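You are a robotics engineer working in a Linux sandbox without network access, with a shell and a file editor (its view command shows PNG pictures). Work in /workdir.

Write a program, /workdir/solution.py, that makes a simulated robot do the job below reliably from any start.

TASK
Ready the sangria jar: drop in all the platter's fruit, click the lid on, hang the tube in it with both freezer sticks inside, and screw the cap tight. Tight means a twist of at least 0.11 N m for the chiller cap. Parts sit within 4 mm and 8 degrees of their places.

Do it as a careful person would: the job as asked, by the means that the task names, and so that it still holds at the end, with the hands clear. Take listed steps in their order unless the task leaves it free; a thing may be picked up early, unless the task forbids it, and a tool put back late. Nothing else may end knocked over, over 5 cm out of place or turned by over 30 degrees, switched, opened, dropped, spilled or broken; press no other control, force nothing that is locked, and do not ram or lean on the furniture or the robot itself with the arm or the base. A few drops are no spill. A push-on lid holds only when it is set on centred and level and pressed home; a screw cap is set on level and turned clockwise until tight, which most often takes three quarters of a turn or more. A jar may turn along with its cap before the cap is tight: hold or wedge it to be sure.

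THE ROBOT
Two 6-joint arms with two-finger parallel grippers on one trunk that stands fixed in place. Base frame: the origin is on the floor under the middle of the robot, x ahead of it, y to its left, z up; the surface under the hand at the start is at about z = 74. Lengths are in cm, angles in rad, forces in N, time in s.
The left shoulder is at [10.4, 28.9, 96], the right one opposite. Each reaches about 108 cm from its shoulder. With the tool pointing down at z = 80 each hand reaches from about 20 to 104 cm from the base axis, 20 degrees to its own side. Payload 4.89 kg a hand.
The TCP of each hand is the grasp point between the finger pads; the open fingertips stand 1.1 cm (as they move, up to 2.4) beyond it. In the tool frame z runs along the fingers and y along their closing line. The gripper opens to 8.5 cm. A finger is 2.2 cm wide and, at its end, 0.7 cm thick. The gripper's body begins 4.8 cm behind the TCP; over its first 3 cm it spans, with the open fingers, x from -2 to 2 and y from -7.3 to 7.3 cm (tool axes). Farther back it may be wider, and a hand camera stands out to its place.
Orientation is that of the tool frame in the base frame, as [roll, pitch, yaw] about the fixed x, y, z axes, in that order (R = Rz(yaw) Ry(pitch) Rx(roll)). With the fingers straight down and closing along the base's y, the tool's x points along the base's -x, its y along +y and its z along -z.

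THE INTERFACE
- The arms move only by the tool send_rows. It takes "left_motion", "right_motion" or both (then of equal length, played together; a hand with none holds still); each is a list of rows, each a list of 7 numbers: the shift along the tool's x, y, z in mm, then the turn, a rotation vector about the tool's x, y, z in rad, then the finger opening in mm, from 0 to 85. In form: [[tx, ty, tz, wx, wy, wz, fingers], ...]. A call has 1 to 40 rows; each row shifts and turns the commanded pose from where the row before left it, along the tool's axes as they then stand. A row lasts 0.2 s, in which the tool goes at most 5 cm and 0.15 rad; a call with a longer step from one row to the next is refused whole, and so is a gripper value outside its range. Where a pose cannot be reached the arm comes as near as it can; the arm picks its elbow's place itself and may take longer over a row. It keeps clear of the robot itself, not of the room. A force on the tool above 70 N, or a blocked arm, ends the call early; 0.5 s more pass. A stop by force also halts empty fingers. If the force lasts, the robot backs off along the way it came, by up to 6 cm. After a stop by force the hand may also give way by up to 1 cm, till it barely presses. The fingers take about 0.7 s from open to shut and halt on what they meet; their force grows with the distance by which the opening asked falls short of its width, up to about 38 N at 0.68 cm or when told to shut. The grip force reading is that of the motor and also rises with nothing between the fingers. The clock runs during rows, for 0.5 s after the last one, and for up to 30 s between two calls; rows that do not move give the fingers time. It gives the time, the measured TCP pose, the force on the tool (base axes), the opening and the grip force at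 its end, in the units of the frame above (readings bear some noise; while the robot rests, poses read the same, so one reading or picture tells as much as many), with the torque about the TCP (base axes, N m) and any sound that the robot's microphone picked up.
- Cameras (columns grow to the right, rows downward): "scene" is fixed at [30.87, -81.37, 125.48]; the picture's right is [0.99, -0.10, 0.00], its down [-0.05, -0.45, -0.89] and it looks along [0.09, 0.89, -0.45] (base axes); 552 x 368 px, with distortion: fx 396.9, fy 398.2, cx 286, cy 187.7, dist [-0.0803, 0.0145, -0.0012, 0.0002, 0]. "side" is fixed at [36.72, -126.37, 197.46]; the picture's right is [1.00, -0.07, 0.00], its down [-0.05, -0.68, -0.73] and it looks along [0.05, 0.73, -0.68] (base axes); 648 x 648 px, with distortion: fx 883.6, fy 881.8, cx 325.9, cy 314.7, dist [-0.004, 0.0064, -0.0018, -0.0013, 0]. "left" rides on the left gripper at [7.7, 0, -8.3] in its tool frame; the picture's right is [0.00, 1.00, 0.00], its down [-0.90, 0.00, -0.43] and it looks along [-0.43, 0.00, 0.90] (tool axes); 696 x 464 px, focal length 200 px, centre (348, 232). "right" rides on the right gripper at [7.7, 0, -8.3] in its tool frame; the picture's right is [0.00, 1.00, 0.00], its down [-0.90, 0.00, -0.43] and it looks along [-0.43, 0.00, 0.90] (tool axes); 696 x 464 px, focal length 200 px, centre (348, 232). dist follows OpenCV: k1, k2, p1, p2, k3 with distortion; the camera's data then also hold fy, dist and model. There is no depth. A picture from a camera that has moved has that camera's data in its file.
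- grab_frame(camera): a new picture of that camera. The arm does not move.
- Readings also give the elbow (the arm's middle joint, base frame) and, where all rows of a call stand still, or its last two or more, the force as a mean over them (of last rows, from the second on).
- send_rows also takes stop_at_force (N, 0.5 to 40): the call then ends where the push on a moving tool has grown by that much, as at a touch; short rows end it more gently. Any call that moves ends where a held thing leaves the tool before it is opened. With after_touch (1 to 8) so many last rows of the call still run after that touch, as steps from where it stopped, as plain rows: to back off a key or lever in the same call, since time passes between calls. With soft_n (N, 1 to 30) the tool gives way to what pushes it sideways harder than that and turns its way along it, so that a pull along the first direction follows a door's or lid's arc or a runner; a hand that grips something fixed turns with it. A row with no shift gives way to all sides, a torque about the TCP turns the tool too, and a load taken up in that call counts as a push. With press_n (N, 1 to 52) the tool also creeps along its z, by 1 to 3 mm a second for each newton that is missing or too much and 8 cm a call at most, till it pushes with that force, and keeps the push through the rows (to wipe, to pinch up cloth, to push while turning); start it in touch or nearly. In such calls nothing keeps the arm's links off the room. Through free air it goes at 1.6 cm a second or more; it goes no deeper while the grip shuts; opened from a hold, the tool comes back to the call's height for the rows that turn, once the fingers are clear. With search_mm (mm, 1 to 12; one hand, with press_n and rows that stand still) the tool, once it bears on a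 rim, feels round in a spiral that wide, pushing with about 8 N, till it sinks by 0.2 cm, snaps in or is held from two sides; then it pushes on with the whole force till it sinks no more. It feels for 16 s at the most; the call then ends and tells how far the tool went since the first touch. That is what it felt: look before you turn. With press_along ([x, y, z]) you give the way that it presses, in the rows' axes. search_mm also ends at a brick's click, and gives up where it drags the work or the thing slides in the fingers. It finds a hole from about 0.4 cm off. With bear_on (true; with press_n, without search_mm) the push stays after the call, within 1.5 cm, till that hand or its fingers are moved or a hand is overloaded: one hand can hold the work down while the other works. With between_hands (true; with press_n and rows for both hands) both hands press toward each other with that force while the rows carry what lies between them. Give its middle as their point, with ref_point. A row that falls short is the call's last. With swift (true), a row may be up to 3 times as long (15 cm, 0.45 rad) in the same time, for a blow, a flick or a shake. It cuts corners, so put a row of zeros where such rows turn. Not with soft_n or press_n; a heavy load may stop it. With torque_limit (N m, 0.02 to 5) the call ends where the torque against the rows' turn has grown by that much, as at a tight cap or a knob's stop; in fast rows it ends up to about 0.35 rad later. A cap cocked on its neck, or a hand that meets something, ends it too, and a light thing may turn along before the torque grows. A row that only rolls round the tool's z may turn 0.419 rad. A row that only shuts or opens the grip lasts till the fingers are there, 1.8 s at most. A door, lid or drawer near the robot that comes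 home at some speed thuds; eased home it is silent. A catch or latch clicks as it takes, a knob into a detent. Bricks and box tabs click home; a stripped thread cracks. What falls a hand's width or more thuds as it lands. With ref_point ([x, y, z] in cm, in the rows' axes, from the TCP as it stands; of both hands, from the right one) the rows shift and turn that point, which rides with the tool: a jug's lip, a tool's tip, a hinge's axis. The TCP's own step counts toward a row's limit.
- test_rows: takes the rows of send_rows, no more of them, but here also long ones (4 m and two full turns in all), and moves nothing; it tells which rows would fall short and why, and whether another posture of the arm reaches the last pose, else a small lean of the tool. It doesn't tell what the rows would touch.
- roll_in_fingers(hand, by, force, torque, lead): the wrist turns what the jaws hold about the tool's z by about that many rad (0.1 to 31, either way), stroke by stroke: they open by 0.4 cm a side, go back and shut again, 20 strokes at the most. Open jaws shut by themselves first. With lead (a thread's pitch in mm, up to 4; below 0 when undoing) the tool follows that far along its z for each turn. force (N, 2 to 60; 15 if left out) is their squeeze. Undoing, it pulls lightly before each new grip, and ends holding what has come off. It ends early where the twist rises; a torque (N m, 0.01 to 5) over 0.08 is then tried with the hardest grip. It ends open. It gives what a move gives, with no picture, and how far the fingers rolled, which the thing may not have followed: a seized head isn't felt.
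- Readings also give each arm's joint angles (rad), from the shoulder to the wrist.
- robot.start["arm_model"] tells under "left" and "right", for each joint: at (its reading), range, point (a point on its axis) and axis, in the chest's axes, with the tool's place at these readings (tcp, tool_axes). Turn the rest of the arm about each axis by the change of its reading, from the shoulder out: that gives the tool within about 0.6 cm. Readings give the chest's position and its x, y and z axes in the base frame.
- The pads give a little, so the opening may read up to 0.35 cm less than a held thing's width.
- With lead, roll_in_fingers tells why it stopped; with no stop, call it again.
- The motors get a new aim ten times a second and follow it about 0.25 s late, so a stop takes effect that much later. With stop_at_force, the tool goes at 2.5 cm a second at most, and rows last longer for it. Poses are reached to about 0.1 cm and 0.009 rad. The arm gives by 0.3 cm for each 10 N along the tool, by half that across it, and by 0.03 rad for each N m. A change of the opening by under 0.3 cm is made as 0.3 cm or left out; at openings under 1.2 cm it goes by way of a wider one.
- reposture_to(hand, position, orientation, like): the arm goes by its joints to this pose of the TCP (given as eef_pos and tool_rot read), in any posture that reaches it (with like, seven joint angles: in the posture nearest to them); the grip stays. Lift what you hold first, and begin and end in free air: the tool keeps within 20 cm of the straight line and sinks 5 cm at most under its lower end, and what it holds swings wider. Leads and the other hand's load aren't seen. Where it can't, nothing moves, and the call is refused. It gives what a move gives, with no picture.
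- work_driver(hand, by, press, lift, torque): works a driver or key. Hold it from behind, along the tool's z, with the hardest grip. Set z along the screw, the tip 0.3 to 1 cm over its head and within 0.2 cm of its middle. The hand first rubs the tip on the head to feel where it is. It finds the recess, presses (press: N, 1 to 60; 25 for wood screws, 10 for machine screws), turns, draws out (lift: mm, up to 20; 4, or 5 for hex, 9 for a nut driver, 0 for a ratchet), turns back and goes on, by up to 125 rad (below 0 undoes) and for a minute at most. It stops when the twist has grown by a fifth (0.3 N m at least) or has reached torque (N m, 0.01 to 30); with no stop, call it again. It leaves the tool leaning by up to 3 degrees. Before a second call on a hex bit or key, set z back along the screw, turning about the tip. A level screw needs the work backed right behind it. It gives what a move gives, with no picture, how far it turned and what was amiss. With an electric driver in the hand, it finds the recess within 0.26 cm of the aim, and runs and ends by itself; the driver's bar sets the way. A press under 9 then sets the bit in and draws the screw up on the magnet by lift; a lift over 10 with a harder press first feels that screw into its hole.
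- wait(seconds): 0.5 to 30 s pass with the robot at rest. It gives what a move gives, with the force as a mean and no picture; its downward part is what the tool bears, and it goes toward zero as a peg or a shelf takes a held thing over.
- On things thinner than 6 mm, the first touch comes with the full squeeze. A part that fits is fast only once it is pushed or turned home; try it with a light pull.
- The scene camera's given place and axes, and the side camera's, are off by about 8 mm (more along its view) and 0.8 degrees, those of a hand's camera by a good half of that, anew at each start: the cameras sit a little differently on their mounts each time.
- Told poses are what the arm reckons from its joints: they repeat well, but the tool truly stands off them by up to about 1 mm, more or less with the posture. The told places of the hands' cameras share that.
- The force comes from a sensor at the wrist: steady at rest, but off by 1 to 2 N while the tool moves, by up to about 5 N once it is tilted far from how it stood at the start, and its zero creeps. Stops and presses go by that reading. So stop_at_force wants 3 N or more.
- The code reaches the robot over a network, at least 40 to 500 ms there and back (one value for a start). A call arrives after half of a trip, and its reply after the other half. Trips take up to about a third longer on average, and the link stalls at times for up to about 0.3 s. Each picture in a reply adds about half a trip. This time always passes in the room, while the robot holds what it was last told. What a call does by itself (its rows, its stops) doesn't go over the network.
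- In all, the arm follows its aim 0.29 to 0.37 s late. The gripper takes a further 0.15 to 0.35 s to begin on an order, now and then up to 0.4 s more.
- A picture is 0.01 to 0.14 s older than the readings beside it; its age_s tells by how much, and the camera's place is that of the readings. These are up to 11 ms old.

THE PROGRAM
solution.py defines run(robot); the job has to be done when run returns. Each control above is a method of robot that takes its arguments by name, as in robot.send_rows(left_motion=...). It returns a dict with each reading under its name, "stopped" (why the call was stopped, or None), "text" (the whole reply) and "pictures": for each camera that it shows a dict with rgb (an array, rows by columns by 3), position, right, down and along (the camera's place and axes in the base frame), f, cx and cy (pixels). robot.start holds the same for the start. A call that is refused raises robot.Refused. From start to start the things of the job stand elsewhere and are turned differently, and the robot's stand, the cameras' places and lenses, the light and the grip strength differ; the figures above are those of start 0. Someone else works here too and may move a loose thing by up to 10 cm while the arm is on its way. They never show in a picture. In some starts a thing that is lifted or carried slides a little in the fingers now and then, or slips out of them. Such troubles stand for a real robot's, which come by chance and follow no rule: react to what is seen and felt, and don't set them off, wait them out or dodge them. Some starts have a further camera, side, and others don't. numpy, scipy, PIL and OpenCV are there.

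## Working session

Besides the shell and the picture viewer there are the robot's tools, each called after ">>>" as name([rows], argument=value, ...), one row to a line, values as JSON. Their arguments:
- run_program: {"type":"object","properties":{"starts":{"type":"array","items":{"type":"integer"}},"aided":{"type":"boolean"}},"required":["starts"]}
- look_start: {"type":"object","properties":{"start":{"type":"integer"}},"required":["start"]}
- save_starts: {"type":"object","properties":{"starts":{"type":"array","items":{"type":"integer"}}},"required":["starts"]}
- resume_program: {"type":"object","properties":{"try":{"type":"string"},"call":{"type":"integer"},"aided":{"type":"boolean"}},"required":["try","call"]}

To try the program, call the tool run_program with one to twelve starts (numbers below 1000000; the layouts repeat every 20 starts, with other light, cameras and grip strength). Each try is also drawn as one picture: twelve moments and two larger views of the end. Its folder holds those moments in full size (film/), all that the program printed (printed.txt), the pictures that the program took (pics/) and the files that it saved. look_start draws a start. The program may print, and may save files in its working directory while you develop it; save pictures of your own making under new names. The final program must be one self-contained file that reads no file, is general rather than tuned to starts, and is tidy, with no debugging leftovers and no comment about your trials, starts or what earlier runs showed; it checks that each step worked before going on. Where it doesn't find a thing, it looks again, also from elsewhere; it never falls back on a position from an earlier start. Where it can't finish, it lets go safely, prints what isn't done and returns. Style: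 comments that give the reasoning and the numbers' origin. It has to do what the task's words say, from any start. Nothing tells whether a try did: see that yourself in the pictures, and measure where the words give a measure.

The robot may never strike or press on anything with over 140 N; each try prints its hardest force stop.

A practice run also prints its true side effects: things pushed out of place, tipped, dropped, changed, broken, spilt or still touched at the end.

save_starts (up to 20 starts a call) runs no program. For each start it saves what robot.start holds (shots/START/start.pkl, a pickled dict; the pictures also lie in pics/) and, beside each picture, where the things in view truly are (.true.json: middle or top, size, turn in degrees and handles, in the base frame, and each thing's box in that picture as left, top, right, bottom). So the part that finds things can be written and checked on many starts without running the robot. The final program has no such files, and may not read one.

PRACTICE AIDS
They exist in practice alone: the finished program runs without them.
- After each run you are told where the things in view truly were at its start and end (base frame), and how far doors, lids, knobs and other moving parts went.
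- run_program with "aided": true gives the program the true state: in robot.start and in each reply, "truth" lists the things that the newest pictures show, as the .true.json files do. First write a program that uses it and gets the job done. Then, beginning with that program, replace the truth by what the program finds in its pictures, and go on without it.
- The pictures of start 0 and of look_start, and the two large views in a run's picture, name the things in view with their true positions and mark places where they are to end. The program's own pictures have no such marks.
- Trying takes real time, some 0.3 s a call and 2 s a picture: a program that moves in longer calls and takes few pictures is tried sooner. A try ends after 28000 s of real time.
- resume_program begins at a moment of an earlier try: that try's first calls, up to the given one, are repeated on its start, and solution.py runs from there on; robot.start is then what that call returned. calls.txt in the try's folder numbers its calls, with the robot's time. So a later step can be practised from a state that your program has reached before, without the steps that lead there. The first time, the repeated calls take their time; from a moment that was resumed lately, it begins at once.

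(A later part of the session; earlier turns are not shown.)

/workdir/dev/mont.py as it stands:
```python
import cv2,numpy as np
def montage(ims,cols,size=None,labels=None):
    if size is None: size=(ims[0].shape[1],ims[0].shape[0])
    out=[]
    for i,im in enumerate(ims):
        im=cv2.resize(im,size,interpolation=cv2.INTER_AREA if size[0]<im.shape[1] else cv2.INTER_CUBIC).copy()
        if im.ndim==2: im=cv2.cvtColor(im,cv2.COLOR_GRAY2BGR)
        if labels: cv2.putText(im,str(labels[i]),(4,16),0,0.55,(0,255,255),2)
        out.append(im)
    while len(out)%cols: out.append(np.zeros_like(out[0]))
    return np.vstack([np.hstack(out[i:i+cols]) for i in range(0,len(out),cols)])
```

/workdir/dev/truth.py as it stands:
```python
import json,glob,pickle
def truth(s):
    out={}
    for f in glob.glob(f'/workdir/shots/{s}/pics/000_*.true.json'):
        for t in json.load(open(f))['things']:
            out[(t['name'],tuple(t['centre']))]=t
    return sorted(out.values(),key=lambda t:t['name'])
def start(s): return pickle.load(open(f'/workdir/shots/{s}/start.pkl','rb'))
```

View /workdir/dev/m_scene.png

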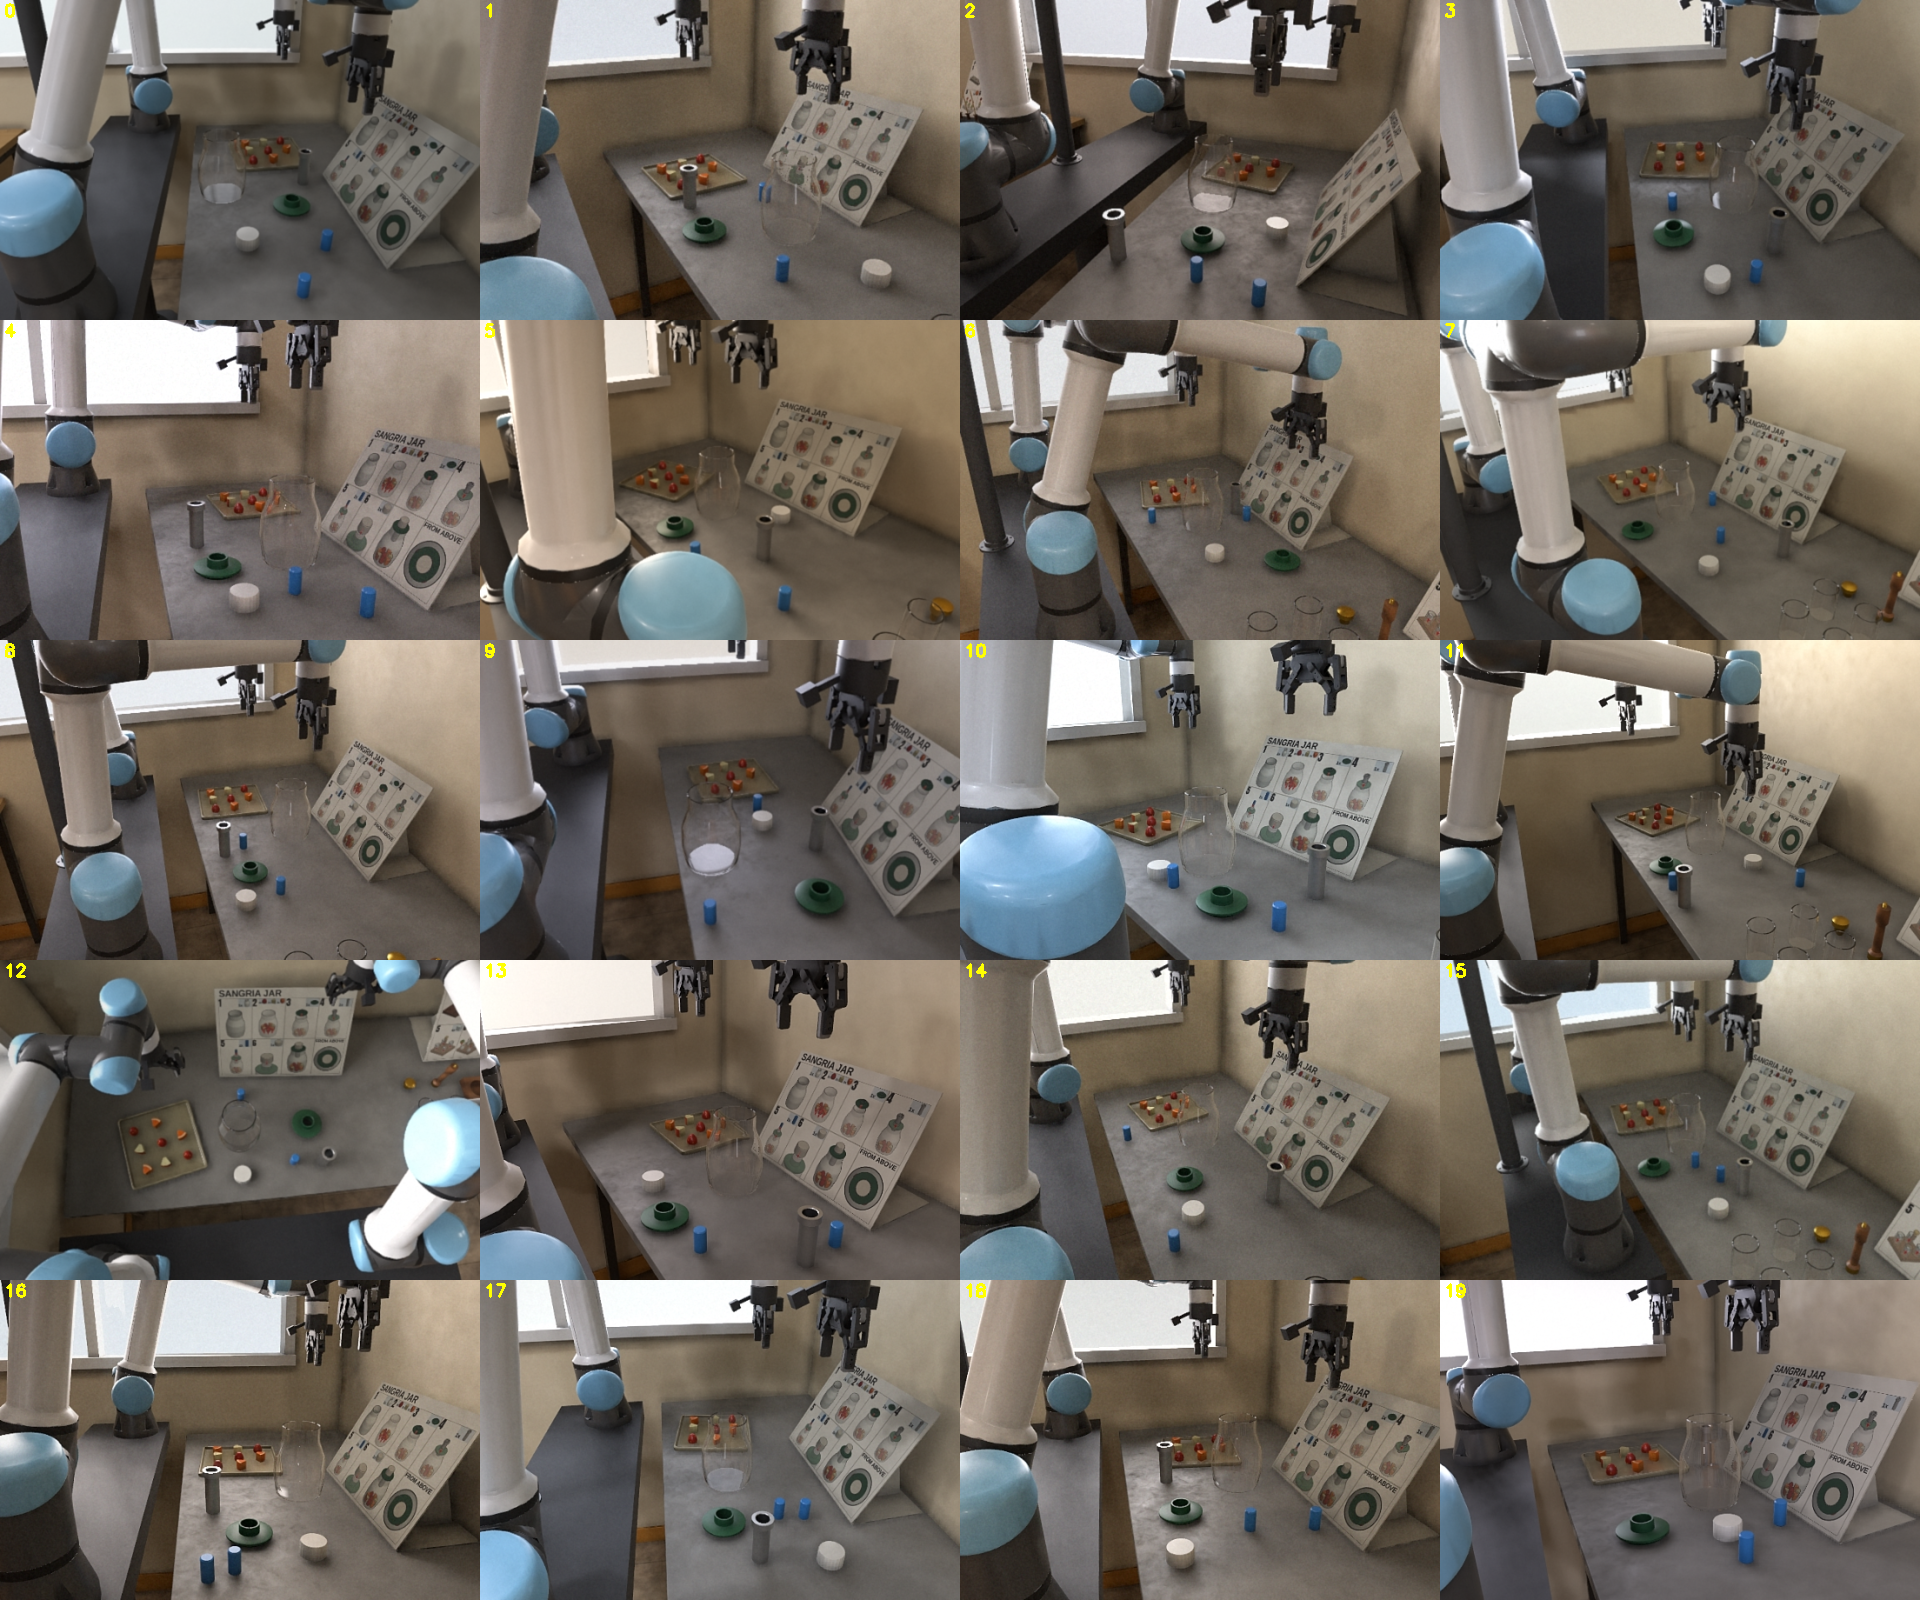

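View /workdir/dev/m_right.png

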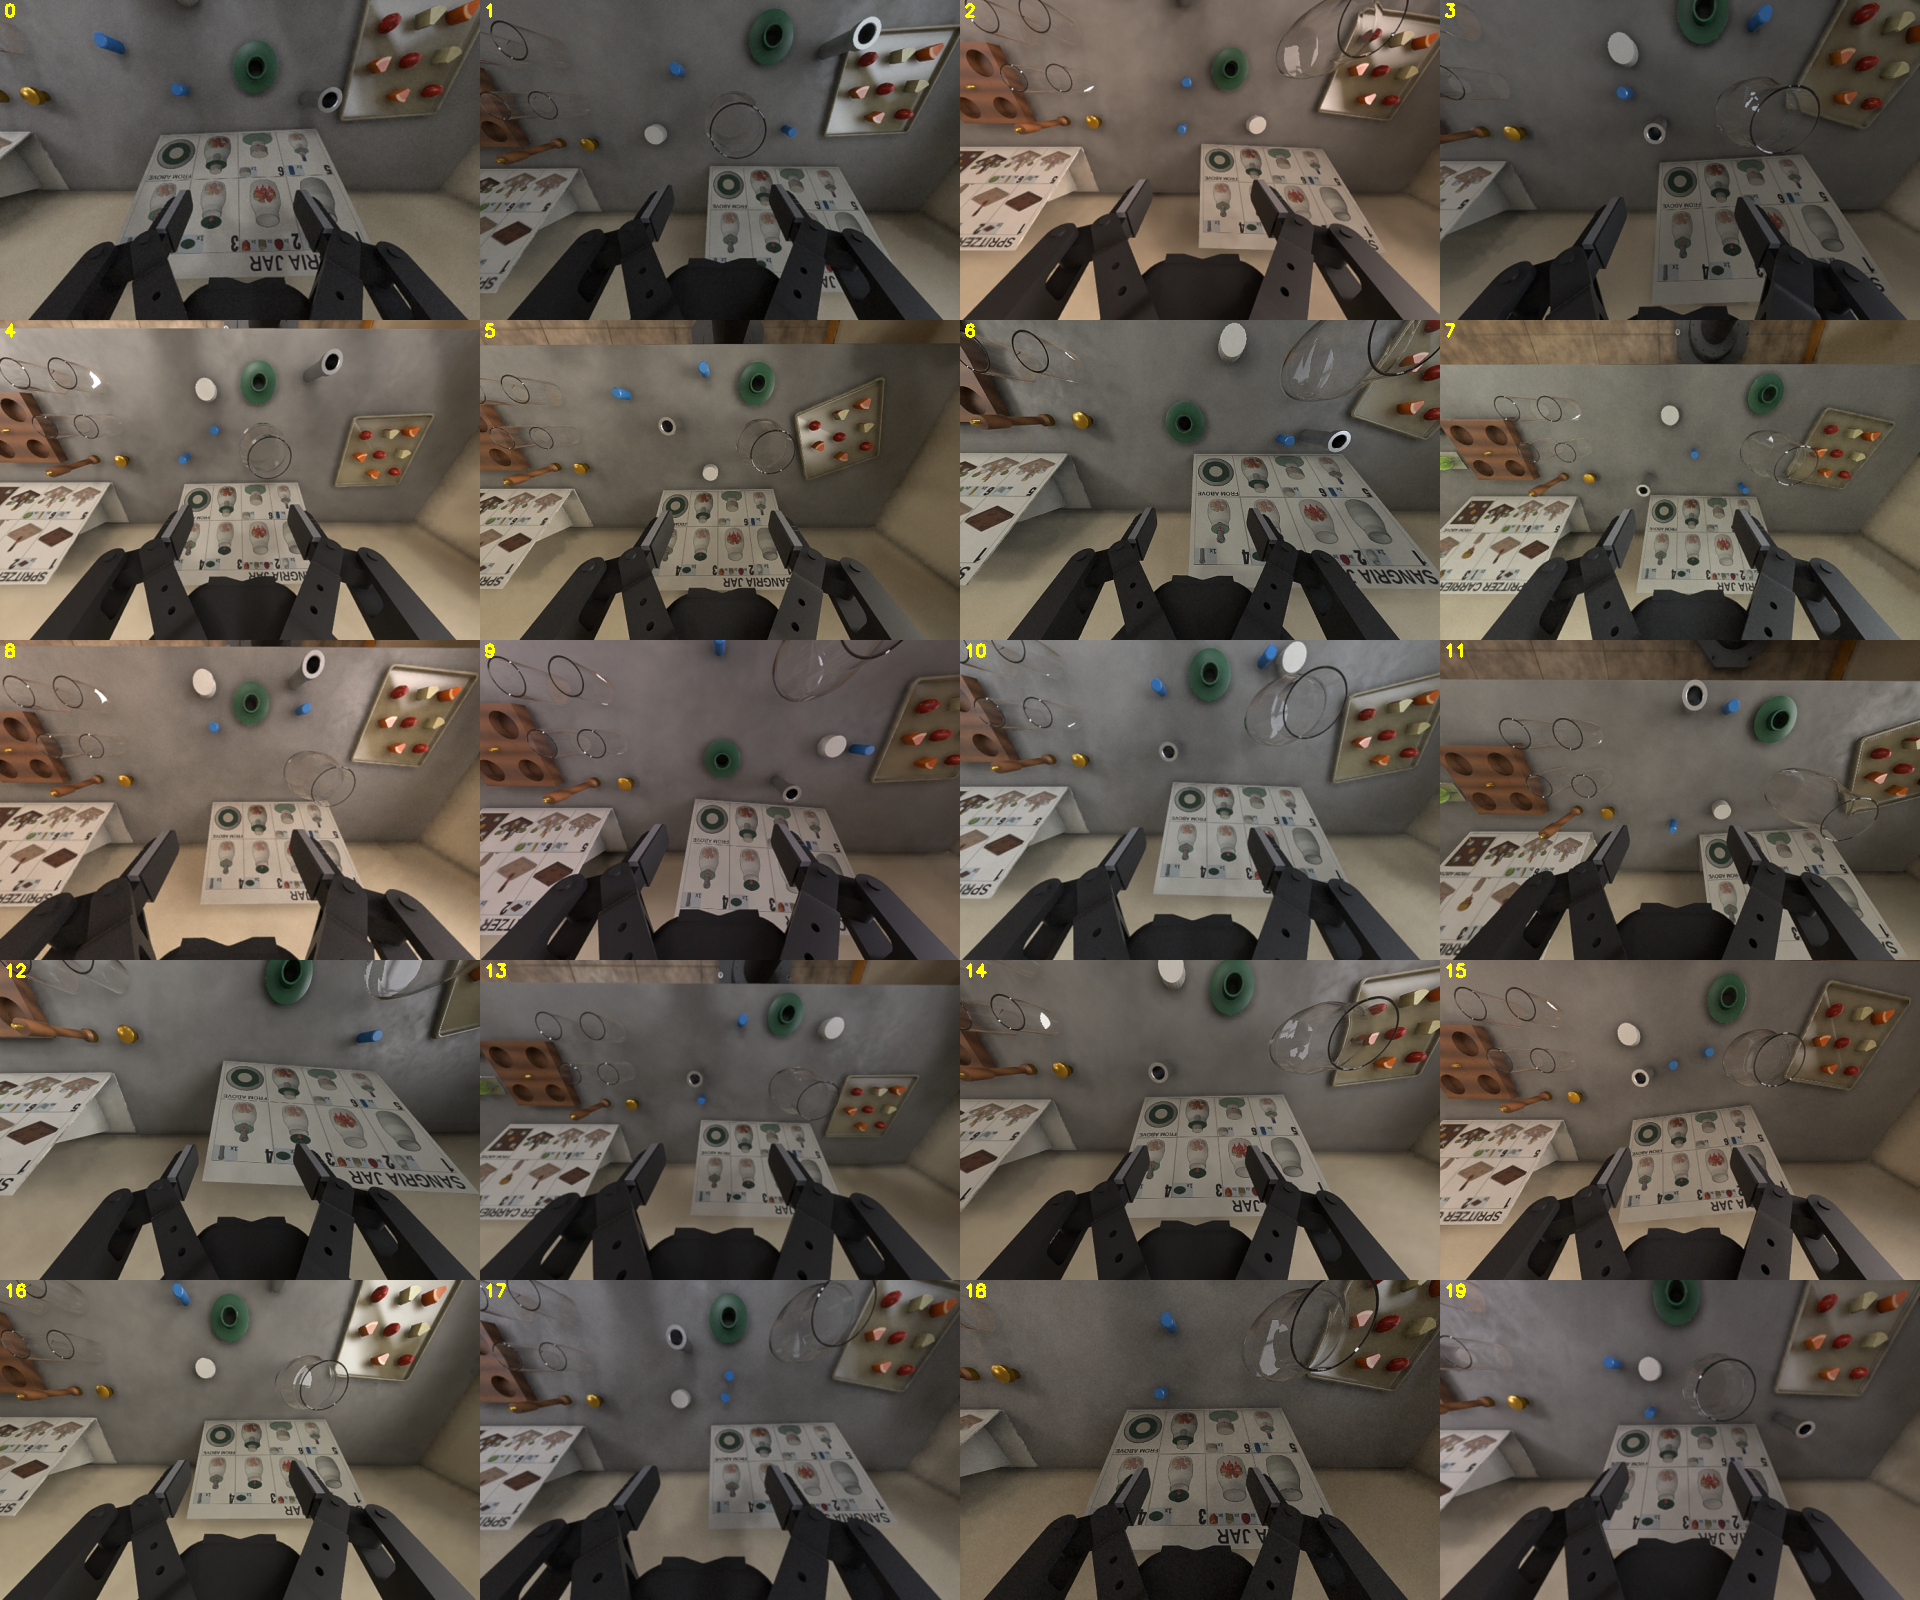

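>>> look_start(start=11)

```text
time: 0.0
left_eef_pos: [56.53, 29.88, 109.42]
left_tool_rot: [3.141, 0.0, -3.142]
left_wrist_force: [0.0, 0.0, 0.0]
left_moment: [0.0, 0.0, 0.0]
left_width: 8.51
left_finger_force: 0.0
left_joint angles: [-0.026, 0.031, 0.0, 1.665, 1.695, 1.571, -0.026]
left_elbow: [7.3, 41.29, 138.5]
right_eef_pos: [65.97, -30.25, 104.55]
right_tool_rot: [-3.141, 0.0, -3.142]
right_wrist_force: [0.0, 0.0, 0.0]
right_moment: [0.0, 0.0, 0.0]
right_width: 8.51
right_finger_force: 0.1
right_joint angles: [-0.026, 0.271, 0.0, 1.513, 1.782, 1.571, -0.026]
right_elbow: [17.28, -41.61, 136.99]
chest position: [-0.01, -0.01, 95.99]
chest axes: [[1.0, -0.0004, 0.0], [0.0004, 1.0, 0.0], [0.0, 0.0, 1.0]]
pictures: runs/002_start11/pics/000_scene.png, runs/002_start11/pics/000_right.png, runs/002_start11/pics/000_left.png, runs/002_start11/pics/000_side.png
```

```bash
cd /workdir/dev; cat > geo.py <<'E'
import numpy as np
from scipy.spatial.transform import Rotation as Ro
def rot(rpy): return Ro.from_euler('xyz',rpy).as_matrix()
E
python3 -c "
from truth import *; from geo import *
np.set_printoptions(precision=3,suppress=True)
for s in range(20):
    st=start(s)
    for h in ('left','right'):
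        p=st['pictures'][h]; R=rot(st[h+'_tool_rot'])
        print(s,h,R.T@(p['position']-st[h+'_eef_pos']),R.T@p['along'],R.T@p['right'],p['f'],p['cx'],p['cy'],p.get('dist'),end=' | ')
    print()
    T=truth(s)
    F=np.array([t['centre'] for t in T if 'chunk' in t['name'] or 'straw' in t['name']])
    print('   fruit',F.min(0),F.max(0))
"
```

```text
0 left [ 7.59   0.081 -8.3  ] [-0.43  -0.     0.903] [-0.  1.  0.] 199.9 348.0 232.0 None | 0 right [ 7.706 -0.088 -8.195] [-0.432  0.001  0.902] [-0.     1.    -0.001] 199.9 348.0 232.0 None | 
   fruit [40.9 19.3 75.7] [55.2 34.7 75.9]
1 left [ 7.716  0.108 -8.255] [-0.431 -0.002  0.902] [0.    1.    0.002] 199.9 348.0 232.0 None | 1 right [ 7.606 -0.055 -8.215] [-0.43   0.001  0.903] [ 0.     1.    -0.001] 199.9 348.0 232.0 None | 
   fruit [44.1 25.  75.7] [58.3 40.  75.9]
2 left [ 7.6  -0.02 -8.31] [-0.43   0.     0.903] [ 0.  1. -0.] 199.9 348.0 232.0 None | 2 right [ 7.88  -0.068 -8.13 ] [-0.43   0.     0.903] [ 0.  1. -0.] 199.9 348.0 232.0 None | 
   fruit [35.1 17.4 75.7] [49.6 31.  75.9]
3 left [ 7.78  -0.022 -8.28 ] [-0.43  -0.001  0.903] [-0.001  1.     0.   ] 199.9 348.0 232.0 None | 3 right [ 7.654  0.091 -8.175] [-0.429 -0.001  0.903] [-0.001  1.     0.   ] 199.9 348.0 232.0 None | 
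   fruit [32.3 19.2 75.7] [48.3 33.5 75.9]
4 left [ 7.615 -0.058 -8.273] [-0.43   0.002  0.903] [ 0.002  1.    -0.001] 199.9 348.0 232.0 None | 4 right [ 7.794 -0.027 -8.216] [-0.429  0.001  0.903] [ 0.001  1.    -0.   ] 199.9 348.0 232.0 None | 
   fruit [51.2 26.  75.7] [65.3 40.9 75.9]
5 left [ 7.59  -0.027 -8.27 ] [-0.43  -0.001  0.903] [-0.001  1.     0.001] 199.9 348.0 232.0 None | 5 right [ 7.74  -0.011 -8.19 ] [-0.43  -0.002  0.903] [-0.002  1.     0.001] 199.9 348.0 232.0 None | 
   fruit [36.2 24.  75.7] [51.4 42.4 75.9]
6 left [ 7.593 -0.009 -8.265] [-0.431  0.002  0.903] [ 0.001  1.    -0.002] 199.9 348.0 232.0 None | 6 right [ 7.74  -0.061 -8.17 ] [-0.431 -0.001  0.902] [-0.001  1.     0.   ] 199.9 348.0 232.0 None | 
   fruit [43.  16.8 75.7] [59.1 31.2 75.9]
7 left [ 7.8  -0.04 -8.29] [-0.43  -0.001  0.903] [-0.001  1.     0.001] 199.9 348.0 232.0 None | 7 right [ 7.631  0.092 -8.19 ] [-0.43  -0.001  0.903] [-0.001  1.     0.   ] 199.9 348.0 232.0 None | 
   fruit [49.1 25.8 75.7] [64.4 39.8 75.9]
8 left [ 7.714  0.081 -8.305] [-0.431 -0.     0.902] [-0.     1.     0.001] 199.9 348.0 232.0 None | 8 right [ 7.644 -0.038 -8.215] [-0.431  0.     0.902] [-0.001  1.    -0.   ] 199.9 348.0 232.0 None | 
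   fruit [36.7 26.4 75.7] [50.7 40.1 75.9]
9 left [ 7.584  0.093 -8.255] [-0.431  0.     0.902] [0.002 1.    0.   ] 199.9 348.0 232.0 None | 9 right [ 7.71  -0.098 -8.21 ] [-0.432  0.001  0.902] [ 0.001  1.    -0.001] 199.9 348.0 232.0 None | 
   fruit [45.7 17.3 75.7] [59.9 32.4 75.9]
10 left [ 7.74  -0.007 -8.3  ] [-0.43   0.001  0.903] [ 0.001  1.    -0.   ] 199.9 348.0 232.0 None | 10 right [ 7.64   0.083 -8.25 ] [-0.431  0.     0.902] [-0.  1. -0.] 199.9 348.0 232.0 None | 
   fruit [45.6 20.6 75.7] [60.5 37.5 75.9]
11 left [ 7.77  -0.108 -8.28 ] [-0.429 -0.003  0.903] [-0.001  1.     0.002] 199.9 348.0 232.0 None | 11 right [ 7.69   0.122 -8.17 ] [-0.428 -0.002  0.904] [-0.001  1.     0.002] 199.9 348.0 232.0 None | 
   fruit [57.7 21.3 75.7] [72.8 39.3 75.9]
12 left [ 7.75   0.031 -8.27 ] [-0.43   0.     0.903] [-0.002  1.    -0.001] 199.9 348.0 232.0 None | 12 right [ 7.616  0.049 -8.205] [-0.43   0.     0.903] [-0.001  1.    -0.001] 199.9 348.0 232.0 None | 
   fruit [34.5 18.4 75.7] [49.4 35.4 75.9]
13 left [ 7.59  -0.049 -8.28 ] [-0.429 -0.     0.904] [-0.  1. -0.] 199.9 348.0 232.0 None | 13 right [ 7.8   -0.039 -8.2  ] [-0.429 -0.001  0.903] [0.    1.    0.001] 199.9 348.0 232.0 None | 
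   fruit [55.  25.  75.7] [68.9 39.6 75.9]
14 left [ 7.79  0.01 -8.27] [-0.431 -0.     0.902] [-0.  1.  0.] 199.9 348.0 232.0 None | 14 right [ 7.606  0.056 -8.205] [-0.431  0.001  0.902] [ 0.     1.    -0.001] 199.9 348.0 232.0 None | 
   fruit [38.9 30.3 75.7] [53.5 46.3 75.9]
15 left [ 7.68  0.07 -8.31] [-0.431 -0.     0.902] [0.001 1.    0.001] 199.9 348.0 232.0 None | 15 right [ 7.64  -0.079 -8.2  ] [-0.431 -0.     0.902] [0.001 1.    0.001] 199.9 348.0 232.0 None | 
   fruit [32.6 15.8 75.7] [47.4 29.6 75.9]
16 left [ 7.63  -0.009 -8.26 ] [-0.43  -0.001  0.903] [-0.001  1.     0.001] 199.9 348.0 232.0 None | 16 right [ 7.75  -0.039 -8.23 ] [-0.43   0.     0.903] [-0.001  1.    -0.001] 199.9 348.0 232.0 None | 
   fruit [32.9 18.1 75.7] [46.8 31.9 75.9]
17 left [ 7.67  -0.128 -8.29 ] [-0.431  0.002  0.902] [ 0.     1.    -0.002] 199.9 348.0 232.0 None | 17 right [ 7.78   0.041 -8.19 ] [-0.431  0.003  0.902] [ 0.001  1.    -0.002] 199.9 348.0 232.0 None | 
   fruit [32.1 30.8 75.7] [47.1 44.8 75.9]
18 left [ 7.68   0.072 -8.28 ] [-0.432  0.001  0.902] [ 0.001  1.    -0.   ] 199.9 348.0 232.0 None | 18 right [ 7.66  -0.049 -8.24 ] [-0.432 -0.     0.902] [-0.001  1.    -0.   ] 199.9 348.0 232.0 None | 
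   fruit [39.1 21.  75.7] [54.  34.9 75.9]
19 left [ 7.58  -0.031 -8.27 ] [-0.431  0.     0.903] [ 0.  1. -0.] 199.9 348.0 232.0 None | 19 right [ 7.77   0.001 -8.22 ] [-0.43   0.001  0.903] [ 0.001  1.    -0.001] 199.9 348.0 232.0 None | 
   fruit [35.1 28.7 75.7] [48.8 42.7 75.9]
```

View /workdir/runs/002_start11/pics/000_side.png

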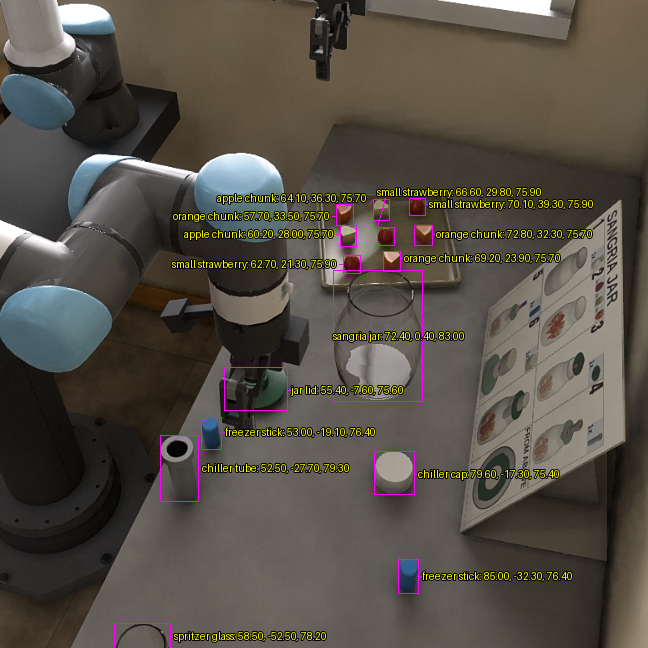

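```bash
cd /workdir; cat > dev/lib0.py <<'E'
import numpy as np, cv2, pickle, time
from scipy.spatial.transform import Rotation as Ro
np.set_printoptions(precision=3,suppress=True,linewidth=160)
def rot(rpy): return Ro.from_euler('xyz',rpy).as_matrix()
DOWN=np.diag([-1.,1,-1])
def Rz(a): return Ro.from_rotvec([0,0,a]).as_matrix()
def Ry(a): return Ro.from_rotvec([0,a,0]).as_matrix()
def Rx(a): return Ro.from_rotvec([a,0,0]).as_matrix()
def down(yaw=0,pitch=0): return Rz(yaw)@Ry(-pitch)@DOWN   # pitch>0: fingers lean toward heading
class Bot:
    def __init__(s,robot):
        s.r=robot; s.last=robot.start; s.open={h:min(85,robot.start[h+'_width']*10) for h in('left','right')}; s.n=0; s.truth=robot.start.get('truth')
    def pose(s,h): return np.array(s.last[h+'_eef_pos'],float),rot(s.last[h+'_tool_rot'])
    def rows(s,h,way,step=40,turn=0.14,op=None):
        p,R=s.pose(h); rows=[]; op=s.open[h] if op is None else op
        for q,Q in way:
            q=np.array(q,float); Q=R if Q is None else Q
            w=Ro.from_matrix(R.T@Q).as_rotvec()
            n=max(1,int(np.ceil(max(np.linalg.norm(q-p)*10/step,np.linalg.norm(w)/turn))))
            d=(q-p)*10/n; dR=Ro.from_rotvec(w/n).as_matrix()
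            for i in range(n):
                rows.append([*map(float,R.T@d),*map(float,w/n),float(op)]); R=R@dR
            p=q
        return rows
    def send(s,h,rows,**k):
        for i in range(0,len(rows),40):
            s.last=s.r.send_rows(**{h+'_motion':rows[i:i+40]},**k)
            if s.last['stopped']: break
        s.open[h]=rows[-1][6]
        return s.last
    def go(s,h,q,Q=None,step=40,op=None,**k): return s.send(h,s.rows(h,[(q,Q)],step=step,op=op),**k)
    def grip(s,h,op): return s.send(h,[[0,0,0,0,0,0,op]])
    def show(s,h,tag=''):
        l=s.last; print(tag,'t',l['time'],h,l[h+'_eef_pos'],l[h+'_tool_rot'],'F',l[h+'_wrist_force'],'M',l[h+'_moment'],'w',l[h+'_width'],l[h+'_finger_force'],'stop',l['stopped'],[ (k,v) for k,v in l.items() if not k.startswith(('left','right','chest')) and k not in('time','text','stopped','pictures','truth','arm_model')])
    def snap(s,c,tag):
        r=s.r.grab_frame(camera=c); s.last={**s.last,**r}
        pickle.dump(r,open(f'snap_{s.n:03d}_{tag}.pkl','wb')); s.n+=1
        return r['pictures'][c]
    def thing(s,name): return [t for t in s.truth if t['name']==name]
E
cat dev/lib0.py > solution.py; cat >> solution.py <<'E'
def run(robot):
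    b=Bot(robot)
    print(type(b.truth), b.truth if isinstance(b.truth,dict) else b.truth[:2])
    h='right'
    r=b.go(h,[55,-9,108],down()); print(r['text']); print(r.keys(), list(r.get('pictures',{})))
    r=robot.grab_frame(camera='right'); print(r['text']); print(r.keys())
    # leaflet
    b.go(h,[58,-10,100],down(0,0.6)); b.show(h); b.snap(h,'leaf')
    b.go(h,[58,-10,105],down(0,0)); b.show(h)
    # lid from above and from the side
    b.go(h,[56,-9,92],down(0,0)); b.show(h); b.snap(h,'lid')
    b.go(h,[50,-8,84],down(0,0)); b.show(h); b.snap(h,'lid2')
    b.go(h,[50,-22,95],down(0,0)); b.show(h)
    b.go(h,[48,-16,90],down(1.57,0.7)); b.show(h); b.snap(h,'lid3')
    b.go(h,[48,-15,79],down(1.57,0.8)); b.show(h); b.snap(h,'lid4')
    b.go(h,[48,-16,100],down(1.57,0.7)); b.show(h)
    b.go(h,[56,6,100],down(0,0)); b.show(h); b.snap(h,'tube')
    b.go(h,[56,6,88],down(0,0)); b.show(h); b.snap(h,'tube2')
    b.go(h,[56,6,102],down(0,0)); b.show(h)
    b.go(h,[38,1,102],down(0,0)); b.show(h); b.snap(h,'jar')
    b.go(h,[32,1.7,96],down(0,0)); b.show(h); b.snap(h,'jar2')
    b.go(h,[37,-20,100],down(0,0)); b.show(h)
    b.go(h,[37,-20,82],down(0,0)); b.show(h); b.snap(h,'cap')
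    b.go(h,[37,-20,100],down(0,0)); b.show(h)
    h='left'
    b.go(h,[54,27,95],down(0,0)); b.show(h); b.snap(h,'fruit')
    b.go(h,[50,27,84],down(0,0)); b.show(h); b.snap(h,'fruit2')
    b.go(h,[54,27,105],down(0,0)); b.show(h)
E
```

```text
(no output)
```

>>> run_program(starts=[0], aided=true)

```text
start 0: the program ran to its end; ended at 36 s after 33 calls; force stops 0; side effects: none; picture: runs/003_start0/film.png
truly, at the start (base frame, cm): sangria jar middle [31.9, 1.7, 83.0], turned 153.0 degrees; orange chunk middle [40.9, 32.4, 75.7], turned -129.0 degrees; orange chunk middle [49.5, 20.1, 75.7], turned 113.0 degrees; orange chunk middle [55.2, 27.2, 75.7], turned -118.0 degrees; apple chunk middle [41.9, 26.4, 75.7], turned 89.0 degrees; apple chunk middle [47.9, 33.4, 75.7], turned 72.0 degrees; small strawberry middle [42.6, 19.3, 75.9], turned -159.0 degrees; small strawberry middle [48.6, 26.5, 75.9], turned -89.0 degrees; small strawberry middle [54.4, 34.7, 75.9], turned 50.0 degrees; chiller tube middle [56.0, 6.3, 79.3], turned 94.0 degrees; freezer stick middle [54.2, -23.2, 76.4], turned 46.0 degrees; freezer stick middle [46.0, -35.7, 76.4], turned 155.0 degrees; jar lid middle [50.0, -6.4, 75.6], turned 155.0 degrees; chiller cap middle [36.9, -19.9, 75.4], turned 132.0 degrees; leaflet middle [73.9, -10.0, 87.3], turned -88.0 degrees; fruit platter middle [48.5, 26.8, 74.7], turned -86.0 degrees
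truly, at the end (base frame, cm): sangria jar middle [31.9, 1.7, 83.0], turned 153.0 degrees; orange chunk middle [40.9, 32.4, 75.7], turned -129.0 degrees; orange chunk middle [49.5, 20.1, 75.7], turned 113.0 degrees; orange chunk middle [55.2, 27.2, 75.7], turned -118.0 degrees; apple chunk middle [41.9, 26.4, 75.7], turned 89.0 degrees; apple chunk middle [47.9, 33.4, 75.7], turned 72.0 degrees; small strawberry middle [42.6, 19.3, 75.9], turned -159.0 degrees; small strawberry middle [48.6, 26.5, 75.9], turned -89.0 degrees; small strawberry middle [54.4, 34.7, 75.9], turned 50.0 degrees; chiller tube middle [56.0, 6.3, 79.3], turned 94.0 degrees; freezer stick middle [54.2, -23.2, 76.4], turned 46.0 degrees; freezer stick middle [46.0, -35.7, 76.4], turned 155.0 degrees; jar lid middle [50.0, -6.4, 75.6], turned 155.0 degrees; chiller cap middle [36.9, -19.9, 75.4], turned 132.0 degrees; fruit platter middle [48.5, 26.8, 74.7], turned -86.0 degrees; leaflet middle [73.9, -10.0, 87.3], turned -88.0 degrees
s allow a turn about the tool's z of", 'chest position', 'chest axes', 'truth', 'pictures']) []
taken
dict_keys(['stopped', 'text', 'taken', 'truth', 'pictures'])
 t 3.1 right [58.01, -9.94, 100.04] [-3.14, 0.599, -3.141] F [0.5, 0.6, 0.8] M [-0.05, 0.1, -0.06] w 8.51 0.0 stop None []
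 t 5.0 right [57.99, -10.05, 104.98] [3.14, 0.002, 3.142] F [0.1, 0.0, 0.0] M [0.01, 0.02, 0.0] w 8.51 0.1 stop None []
 t 6.6 right [55.91, -8.99, 91.94] [-3.139, -0.002, -3.142] F [0.0, 0.1, -0.2] M [-0.03, 0.02, 0.01] w 8.51 0.0 stop None []
 t 8.0 right [50.02, -7.96, 84.08] [-3.139, 0.0, -3.142] F [-0.3, 0.1, -0.1] M [-0.02, -0.02, -0.01] w 8.51 0.0 stop None []
 t 9.8 right [50.0, -22.05, 94.92] [3.135, 0.005, -3.142] F [0.3, -0.1, -0.6] M [0.0, 0.04, 0.02] w 8.51 0.2 stop None []
 t 13.1 right [48.04, -16.03, 90.03] [3.14, 0.698, -1.575] F [1.5, -1.2, 1.9] M [-0.09, 0.16, 0.13] w 8.51 0.1 stop None []
 t 14.5 right [47.92, -15.0, 78.96] [3.136, 0.801, -1.571] F [2.3, -1.4, 1.8] M [-0.1, 0.22, 0.26] w 8.51 0.0 stop None []
 t 16.5 right [47.99, -16.0, 100.05] [-3.138, 0.705, -1.573] F [2.1, -1.4, 1.6] M [-0.04, 0.23, 0.18] w 8.51 0.1 stop None []
 t 19.8 right [55.93, 6.06, 99.92] [-3.138, 0.0, -3.14] F [-0.1, 0.0, 0.1] M [-0.01, 0.0, 0.01] w 8.51 0.2 stop None []
 t 21.2 right [56.05, 5.95, 87.9] [-3.138, -0.003, -3.138] F [0.0, -0.1, -0.2] M [0.03, 0.01, 0.02] w 8.51 0.1 stop None []
 t 22.8 right [55.93, 5.94, 101.96] [-3.142, 0.002, -3.138] F [0.0, 0.0, -0.3] M [0.0, 0.01, 0.01] w 8.51 0.1 stop None []
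 t 24.4 right [37.94, 1.07, 102.05] [3.14, 0.004, 3.136] F [0.1, 0.3, -0.4] M [-0.07, 0.04, 0.02] w 8.51 0.0 stop None []
 t 25.8 right [31.95, 1.75, 96.04] [-3.138, 0.0, -3.138] F [0.0, 0.3, -0.1] M [-0.03, 0.02, 0.03] w 8.51 0.0 stop None []
 t 27.8 right [36.98, -20.03, 99.83] [3.136, -0.002, 3.136] F [0.1, -0.1, -0.6] M [0.0, 0.02, 0.01] w 8.51 0.1 stop None []
 t 29.5 right [36.94, -20.06, 82.06] [3.142, -0.002, -3.136] F [0.4, 0.3, 0.0] M [-0.04, 0.05, 0.01] w 8.51 0.1 stop None []
 t 31.3 right [37.08, -20.02, 99.99] [-3.138, 0.0, 3.136] F [-0.3, 0.2, -0.2] M [-0.02, -0.05, 0.01] w 8.51 0.0 stop None []
 t 33.0 left [53.96, 26.93, 94.95] [3.138, -0.002, 3.14] F [0.2, -0.1, 0.2] M [0.0, 0.05, -0.01] w 8.51 0.1 stop None []
 t 34.4 left [50.01, 27.0, 84.12] [3.141, 0.0, 3.14] F [0.6, 0.0, 0.5] M [-0.01, 0.12, 0.02] w 8.51 0.1 stop None []
 t 36.4 left [54.01, 27.13, 104.96] [-3.135, 0.002, -3.135] F [0.2, -0.1, -0.1] M [0.03, 0.05, -0.03] w 8.51 0.1 stop None []
```

```bash
cd /workdir; ls runs/003_start0 runs/003_start0/pics; head -c 3000 runs/003_start0/printed.txt; head -20 runs/003_start0/calls.txt
```

```text
runs/003_start0:
calls.txt
film
film.png
pics
printed.txt
snap_000_leaf.pkl
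snap_001_lid.pkl
snap_002_lid2.pkl
snap_003_lid3.pkl
snap_004_lid4.pkl
snap_005_tube.pkl
snap_006_tube2.pkl
snap_007_jar.pkl
snap_008_jar2.pkl
snap_009_cap.pkl
snap_010_fruit.pkl
snap_011_fruit2.pkl
solution.py

runs/003_start0/pics:
000_left.json
000_left.png
000_right.json
000_right.png
000_scene.json
000_scene.png
000_side.json
000_side.png
002_right.json
002_right.png
004_right.json
004_right.png
008_right.json
008_right.png
010_right.json
010_right.png
014_right.json
014_right.png
016_right.json
016_right.png
020_right.json
020_right.png
022_right.json
022_right.png
025_right.json
025_right.png
028_right.json
028_right.png
031_right.json
031_right.png
035_left.json
035_left.png
037_left.json
037_left.png
<class 'list'> [{'name': 'sangria jar', 'centre': [31.9, 1.7, 83.0], 'size': [13.1, 13.1, 18.0], 'yaw': 153.0, 'tilt': 0, 'foot_top_z': [74.0, 92.0]}, {'name': 'orange chunk', 'centre': [40.9, 32.4, 75.7], 'size': [3.2, 2.7, 2.5], 'yaw': -129.0, 'tilt': 0, 'foot_top_z': [74.5, 77.0]}]
time: 1.3
left_eef_pos: [55.03, 44.13, 105.28]
left_tool_rot: [-3.142, 0.0, 3.14]
left_wrist_force: [0.1, -0.5, 0.2]
left_moment: [0.07, 0.03, -0.01]
left_width: 8.51
left_finger_force: 0.0
left_joint angles: [-0.321, -0.023, 0.0, 1.824, 1.801, 1.571, -0.323]
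left_elbow: [5.3, 40.99, 138.49]
right_eef_pos: [55.01, -8.98, 108.0]
right_tool_rot: [3.142, 0.002, 3.141]
right_wrist_force: [0.2, 0.1, -0.5]
right_moment: [-0.02, 0.04, 0.03]
right_width: 8.51
right_finger_force: 0.0
right_joint angles: [0.365, 0.206, 0.0, 1.504, 1.712, 1.571, 0.365]
right_elbow: [13.8, -38.3, 137.61]
right joints allow a turn about the tool's z of: [2.618, -3.316]
chest position: [-0.01, 0.01, 96.01]
chest axes: [[1.0, 0.0, 0.0], [0.0, 1.0, 0.0], [0.0, 0.0, 1.0]]
dict_keys(['stopped', 'text', 'time', 'left_eef_pos', 'left_tool_rot', 'left_wrist_force', 'left_moment', 'left_width', 'left_finger_force', 'left_joint angles', 'left_elbow', 'right_eef_pos', 'right_tool_rot', 'right_wrist_force', 'right_moment', 'right_width', 'right_finger_force', 'right_joint angles', 'right_elbow', "right joints allow a turn about the tool's z of", 'chest position', 'chest axes', 'truth', 'pictures']) []
taken
dict_keys(['stopped', 'text', 'taken', 'truth', 'pictures'])
 t 3.1 right [58.01, -9.94, 100.04] [-3.14, 0.599, -3.141] F [0.5, 0.6, 0.8] M [-0.05, 0.1, -0.06] w 8.51 0.0 stop None []
 t 5.0 right [57.99, -10.05, 104.98] [3.14, 0.002, 3.142] F [0.1, 0.0, 0.0] M [0.01, 0.02, 0.0] w 8.51 0.1 stop None []
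 t 6.6 right [55.91, -8.99, 91.94] [-3.139, -0.002, -3.142] F [0.0, 0.1, -0.2] M [-0.03, 0.02, 0.01] w 8.51 0.0 stop None []
 t 8.0 right [50.02, -7.96, 84.08] [-3.139, 0.0, -3.142] F [-0.3, 0.1, -0.1] M [-0.02, -0.02, -0.01] w 8.51 0.0 stop None []
 t 9.8 right [50.0, -22.05, 94.92] [3.135, 0.005, -3.142] F [0.3, -0.1, -0.6] M [0.0, 0.04, 0.02] w 8.51 0.2 stop None []
 t 13.1 right [48.04, -16.03, 90.03] [3.14, 0.698, -1.575] F [1.5, -1.2, 1.9] M [-0.09, 0.16, 0.13] w 8.51 0.1 stop None []
 t 14.5 right [47.92, -15.0, 78.96] [3.136, 0.801, -1.571] F [2.3, -1.4, 1.8] M [-0.1, 0.22, 0.26] w 8.51 0.0 stop None []
 t 16.5 right [47.99, -16.0, 100.05] [-3.138, 0.705, -1.573] F [2.1, -1.4, 1.6] M [-0.04, 0.23, 0.18] w 8.51 0.1 stop None []
 t 19.8 right [55.93, 6.06, 99.92] [-3.138, 0.0, -3.14] F [-0.1, 0.0, 0.1] M [-0.01, 0.0, 0.01] w 8.51 0.2 stop None []
 t 21.2 right [56.05, 5.95, 87.9] [-3.138, -0.003, -3.138] F [0.0, -0.1, -0.2] M [0.03, 0.01, 0.02] w 8.51 0.1 stop None []
 t 22.8 right [55.93, 5.94, 101.96] [-3.142, 0.002, -3.138] F [0.0, 0.0, -0.3] M [0.0, 0.01, 0.01] w 8.51 0.1 stop None []
 t 24.4 right [37.94, 1.07, 102.05] [3.14, 0.004, 3.136] F [0.1, 0.3, -0.4] M [-0.07, 0.04, 0.02] w 8.51 0.0 stop1 1.3 s send_rows
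2 1.4 s grab_frame
3 3.1 s send_rows
4 3.1 s grab_frame
5 5.0 s send_rows
6 6.6 s send_rows
7 6.7 s grab_frame
8 8.0 s send_rows
9 8.1 s grab_frame
10 9.8 s send_rows
11 13.1 s send_rows
12 13.1 s grab_frame
13 14.5 s send_rows
14 14.6 s grab_frame
15 16.5 s send_rows
16 19.8 s send_rows
17 19.9 s grab_frame
18 21.2 s send_rows
19 21.2 s grab_frame
20 22.8 s send_rows
```

```bash
cd /workdir/dev; python3 -c "
from mont import *
import glob
fs=sorted(glob.glob('../runs/003_start0/pics/0[0-9][0-9]_[rl]*.png'))[3:]
ims=[cv2.imread(f) for f in fs]
cv2.imwrite('a.png',montage([np.clip(i*1.4,0,255).astype(np.uint8) for i in ims],3,(640,427),[f[-13:] for f in fs]))
cv2.imwrite('b.png',cv2.resize(np.clip(cv2.rotate(ims[0],cv2.ROTATE_180)*1.4,0,255).astype(np.uint8),None,fx=2,fy=2,interpolation=cv2.INTER_CUBIC))
"
```

```text
(no output)
```

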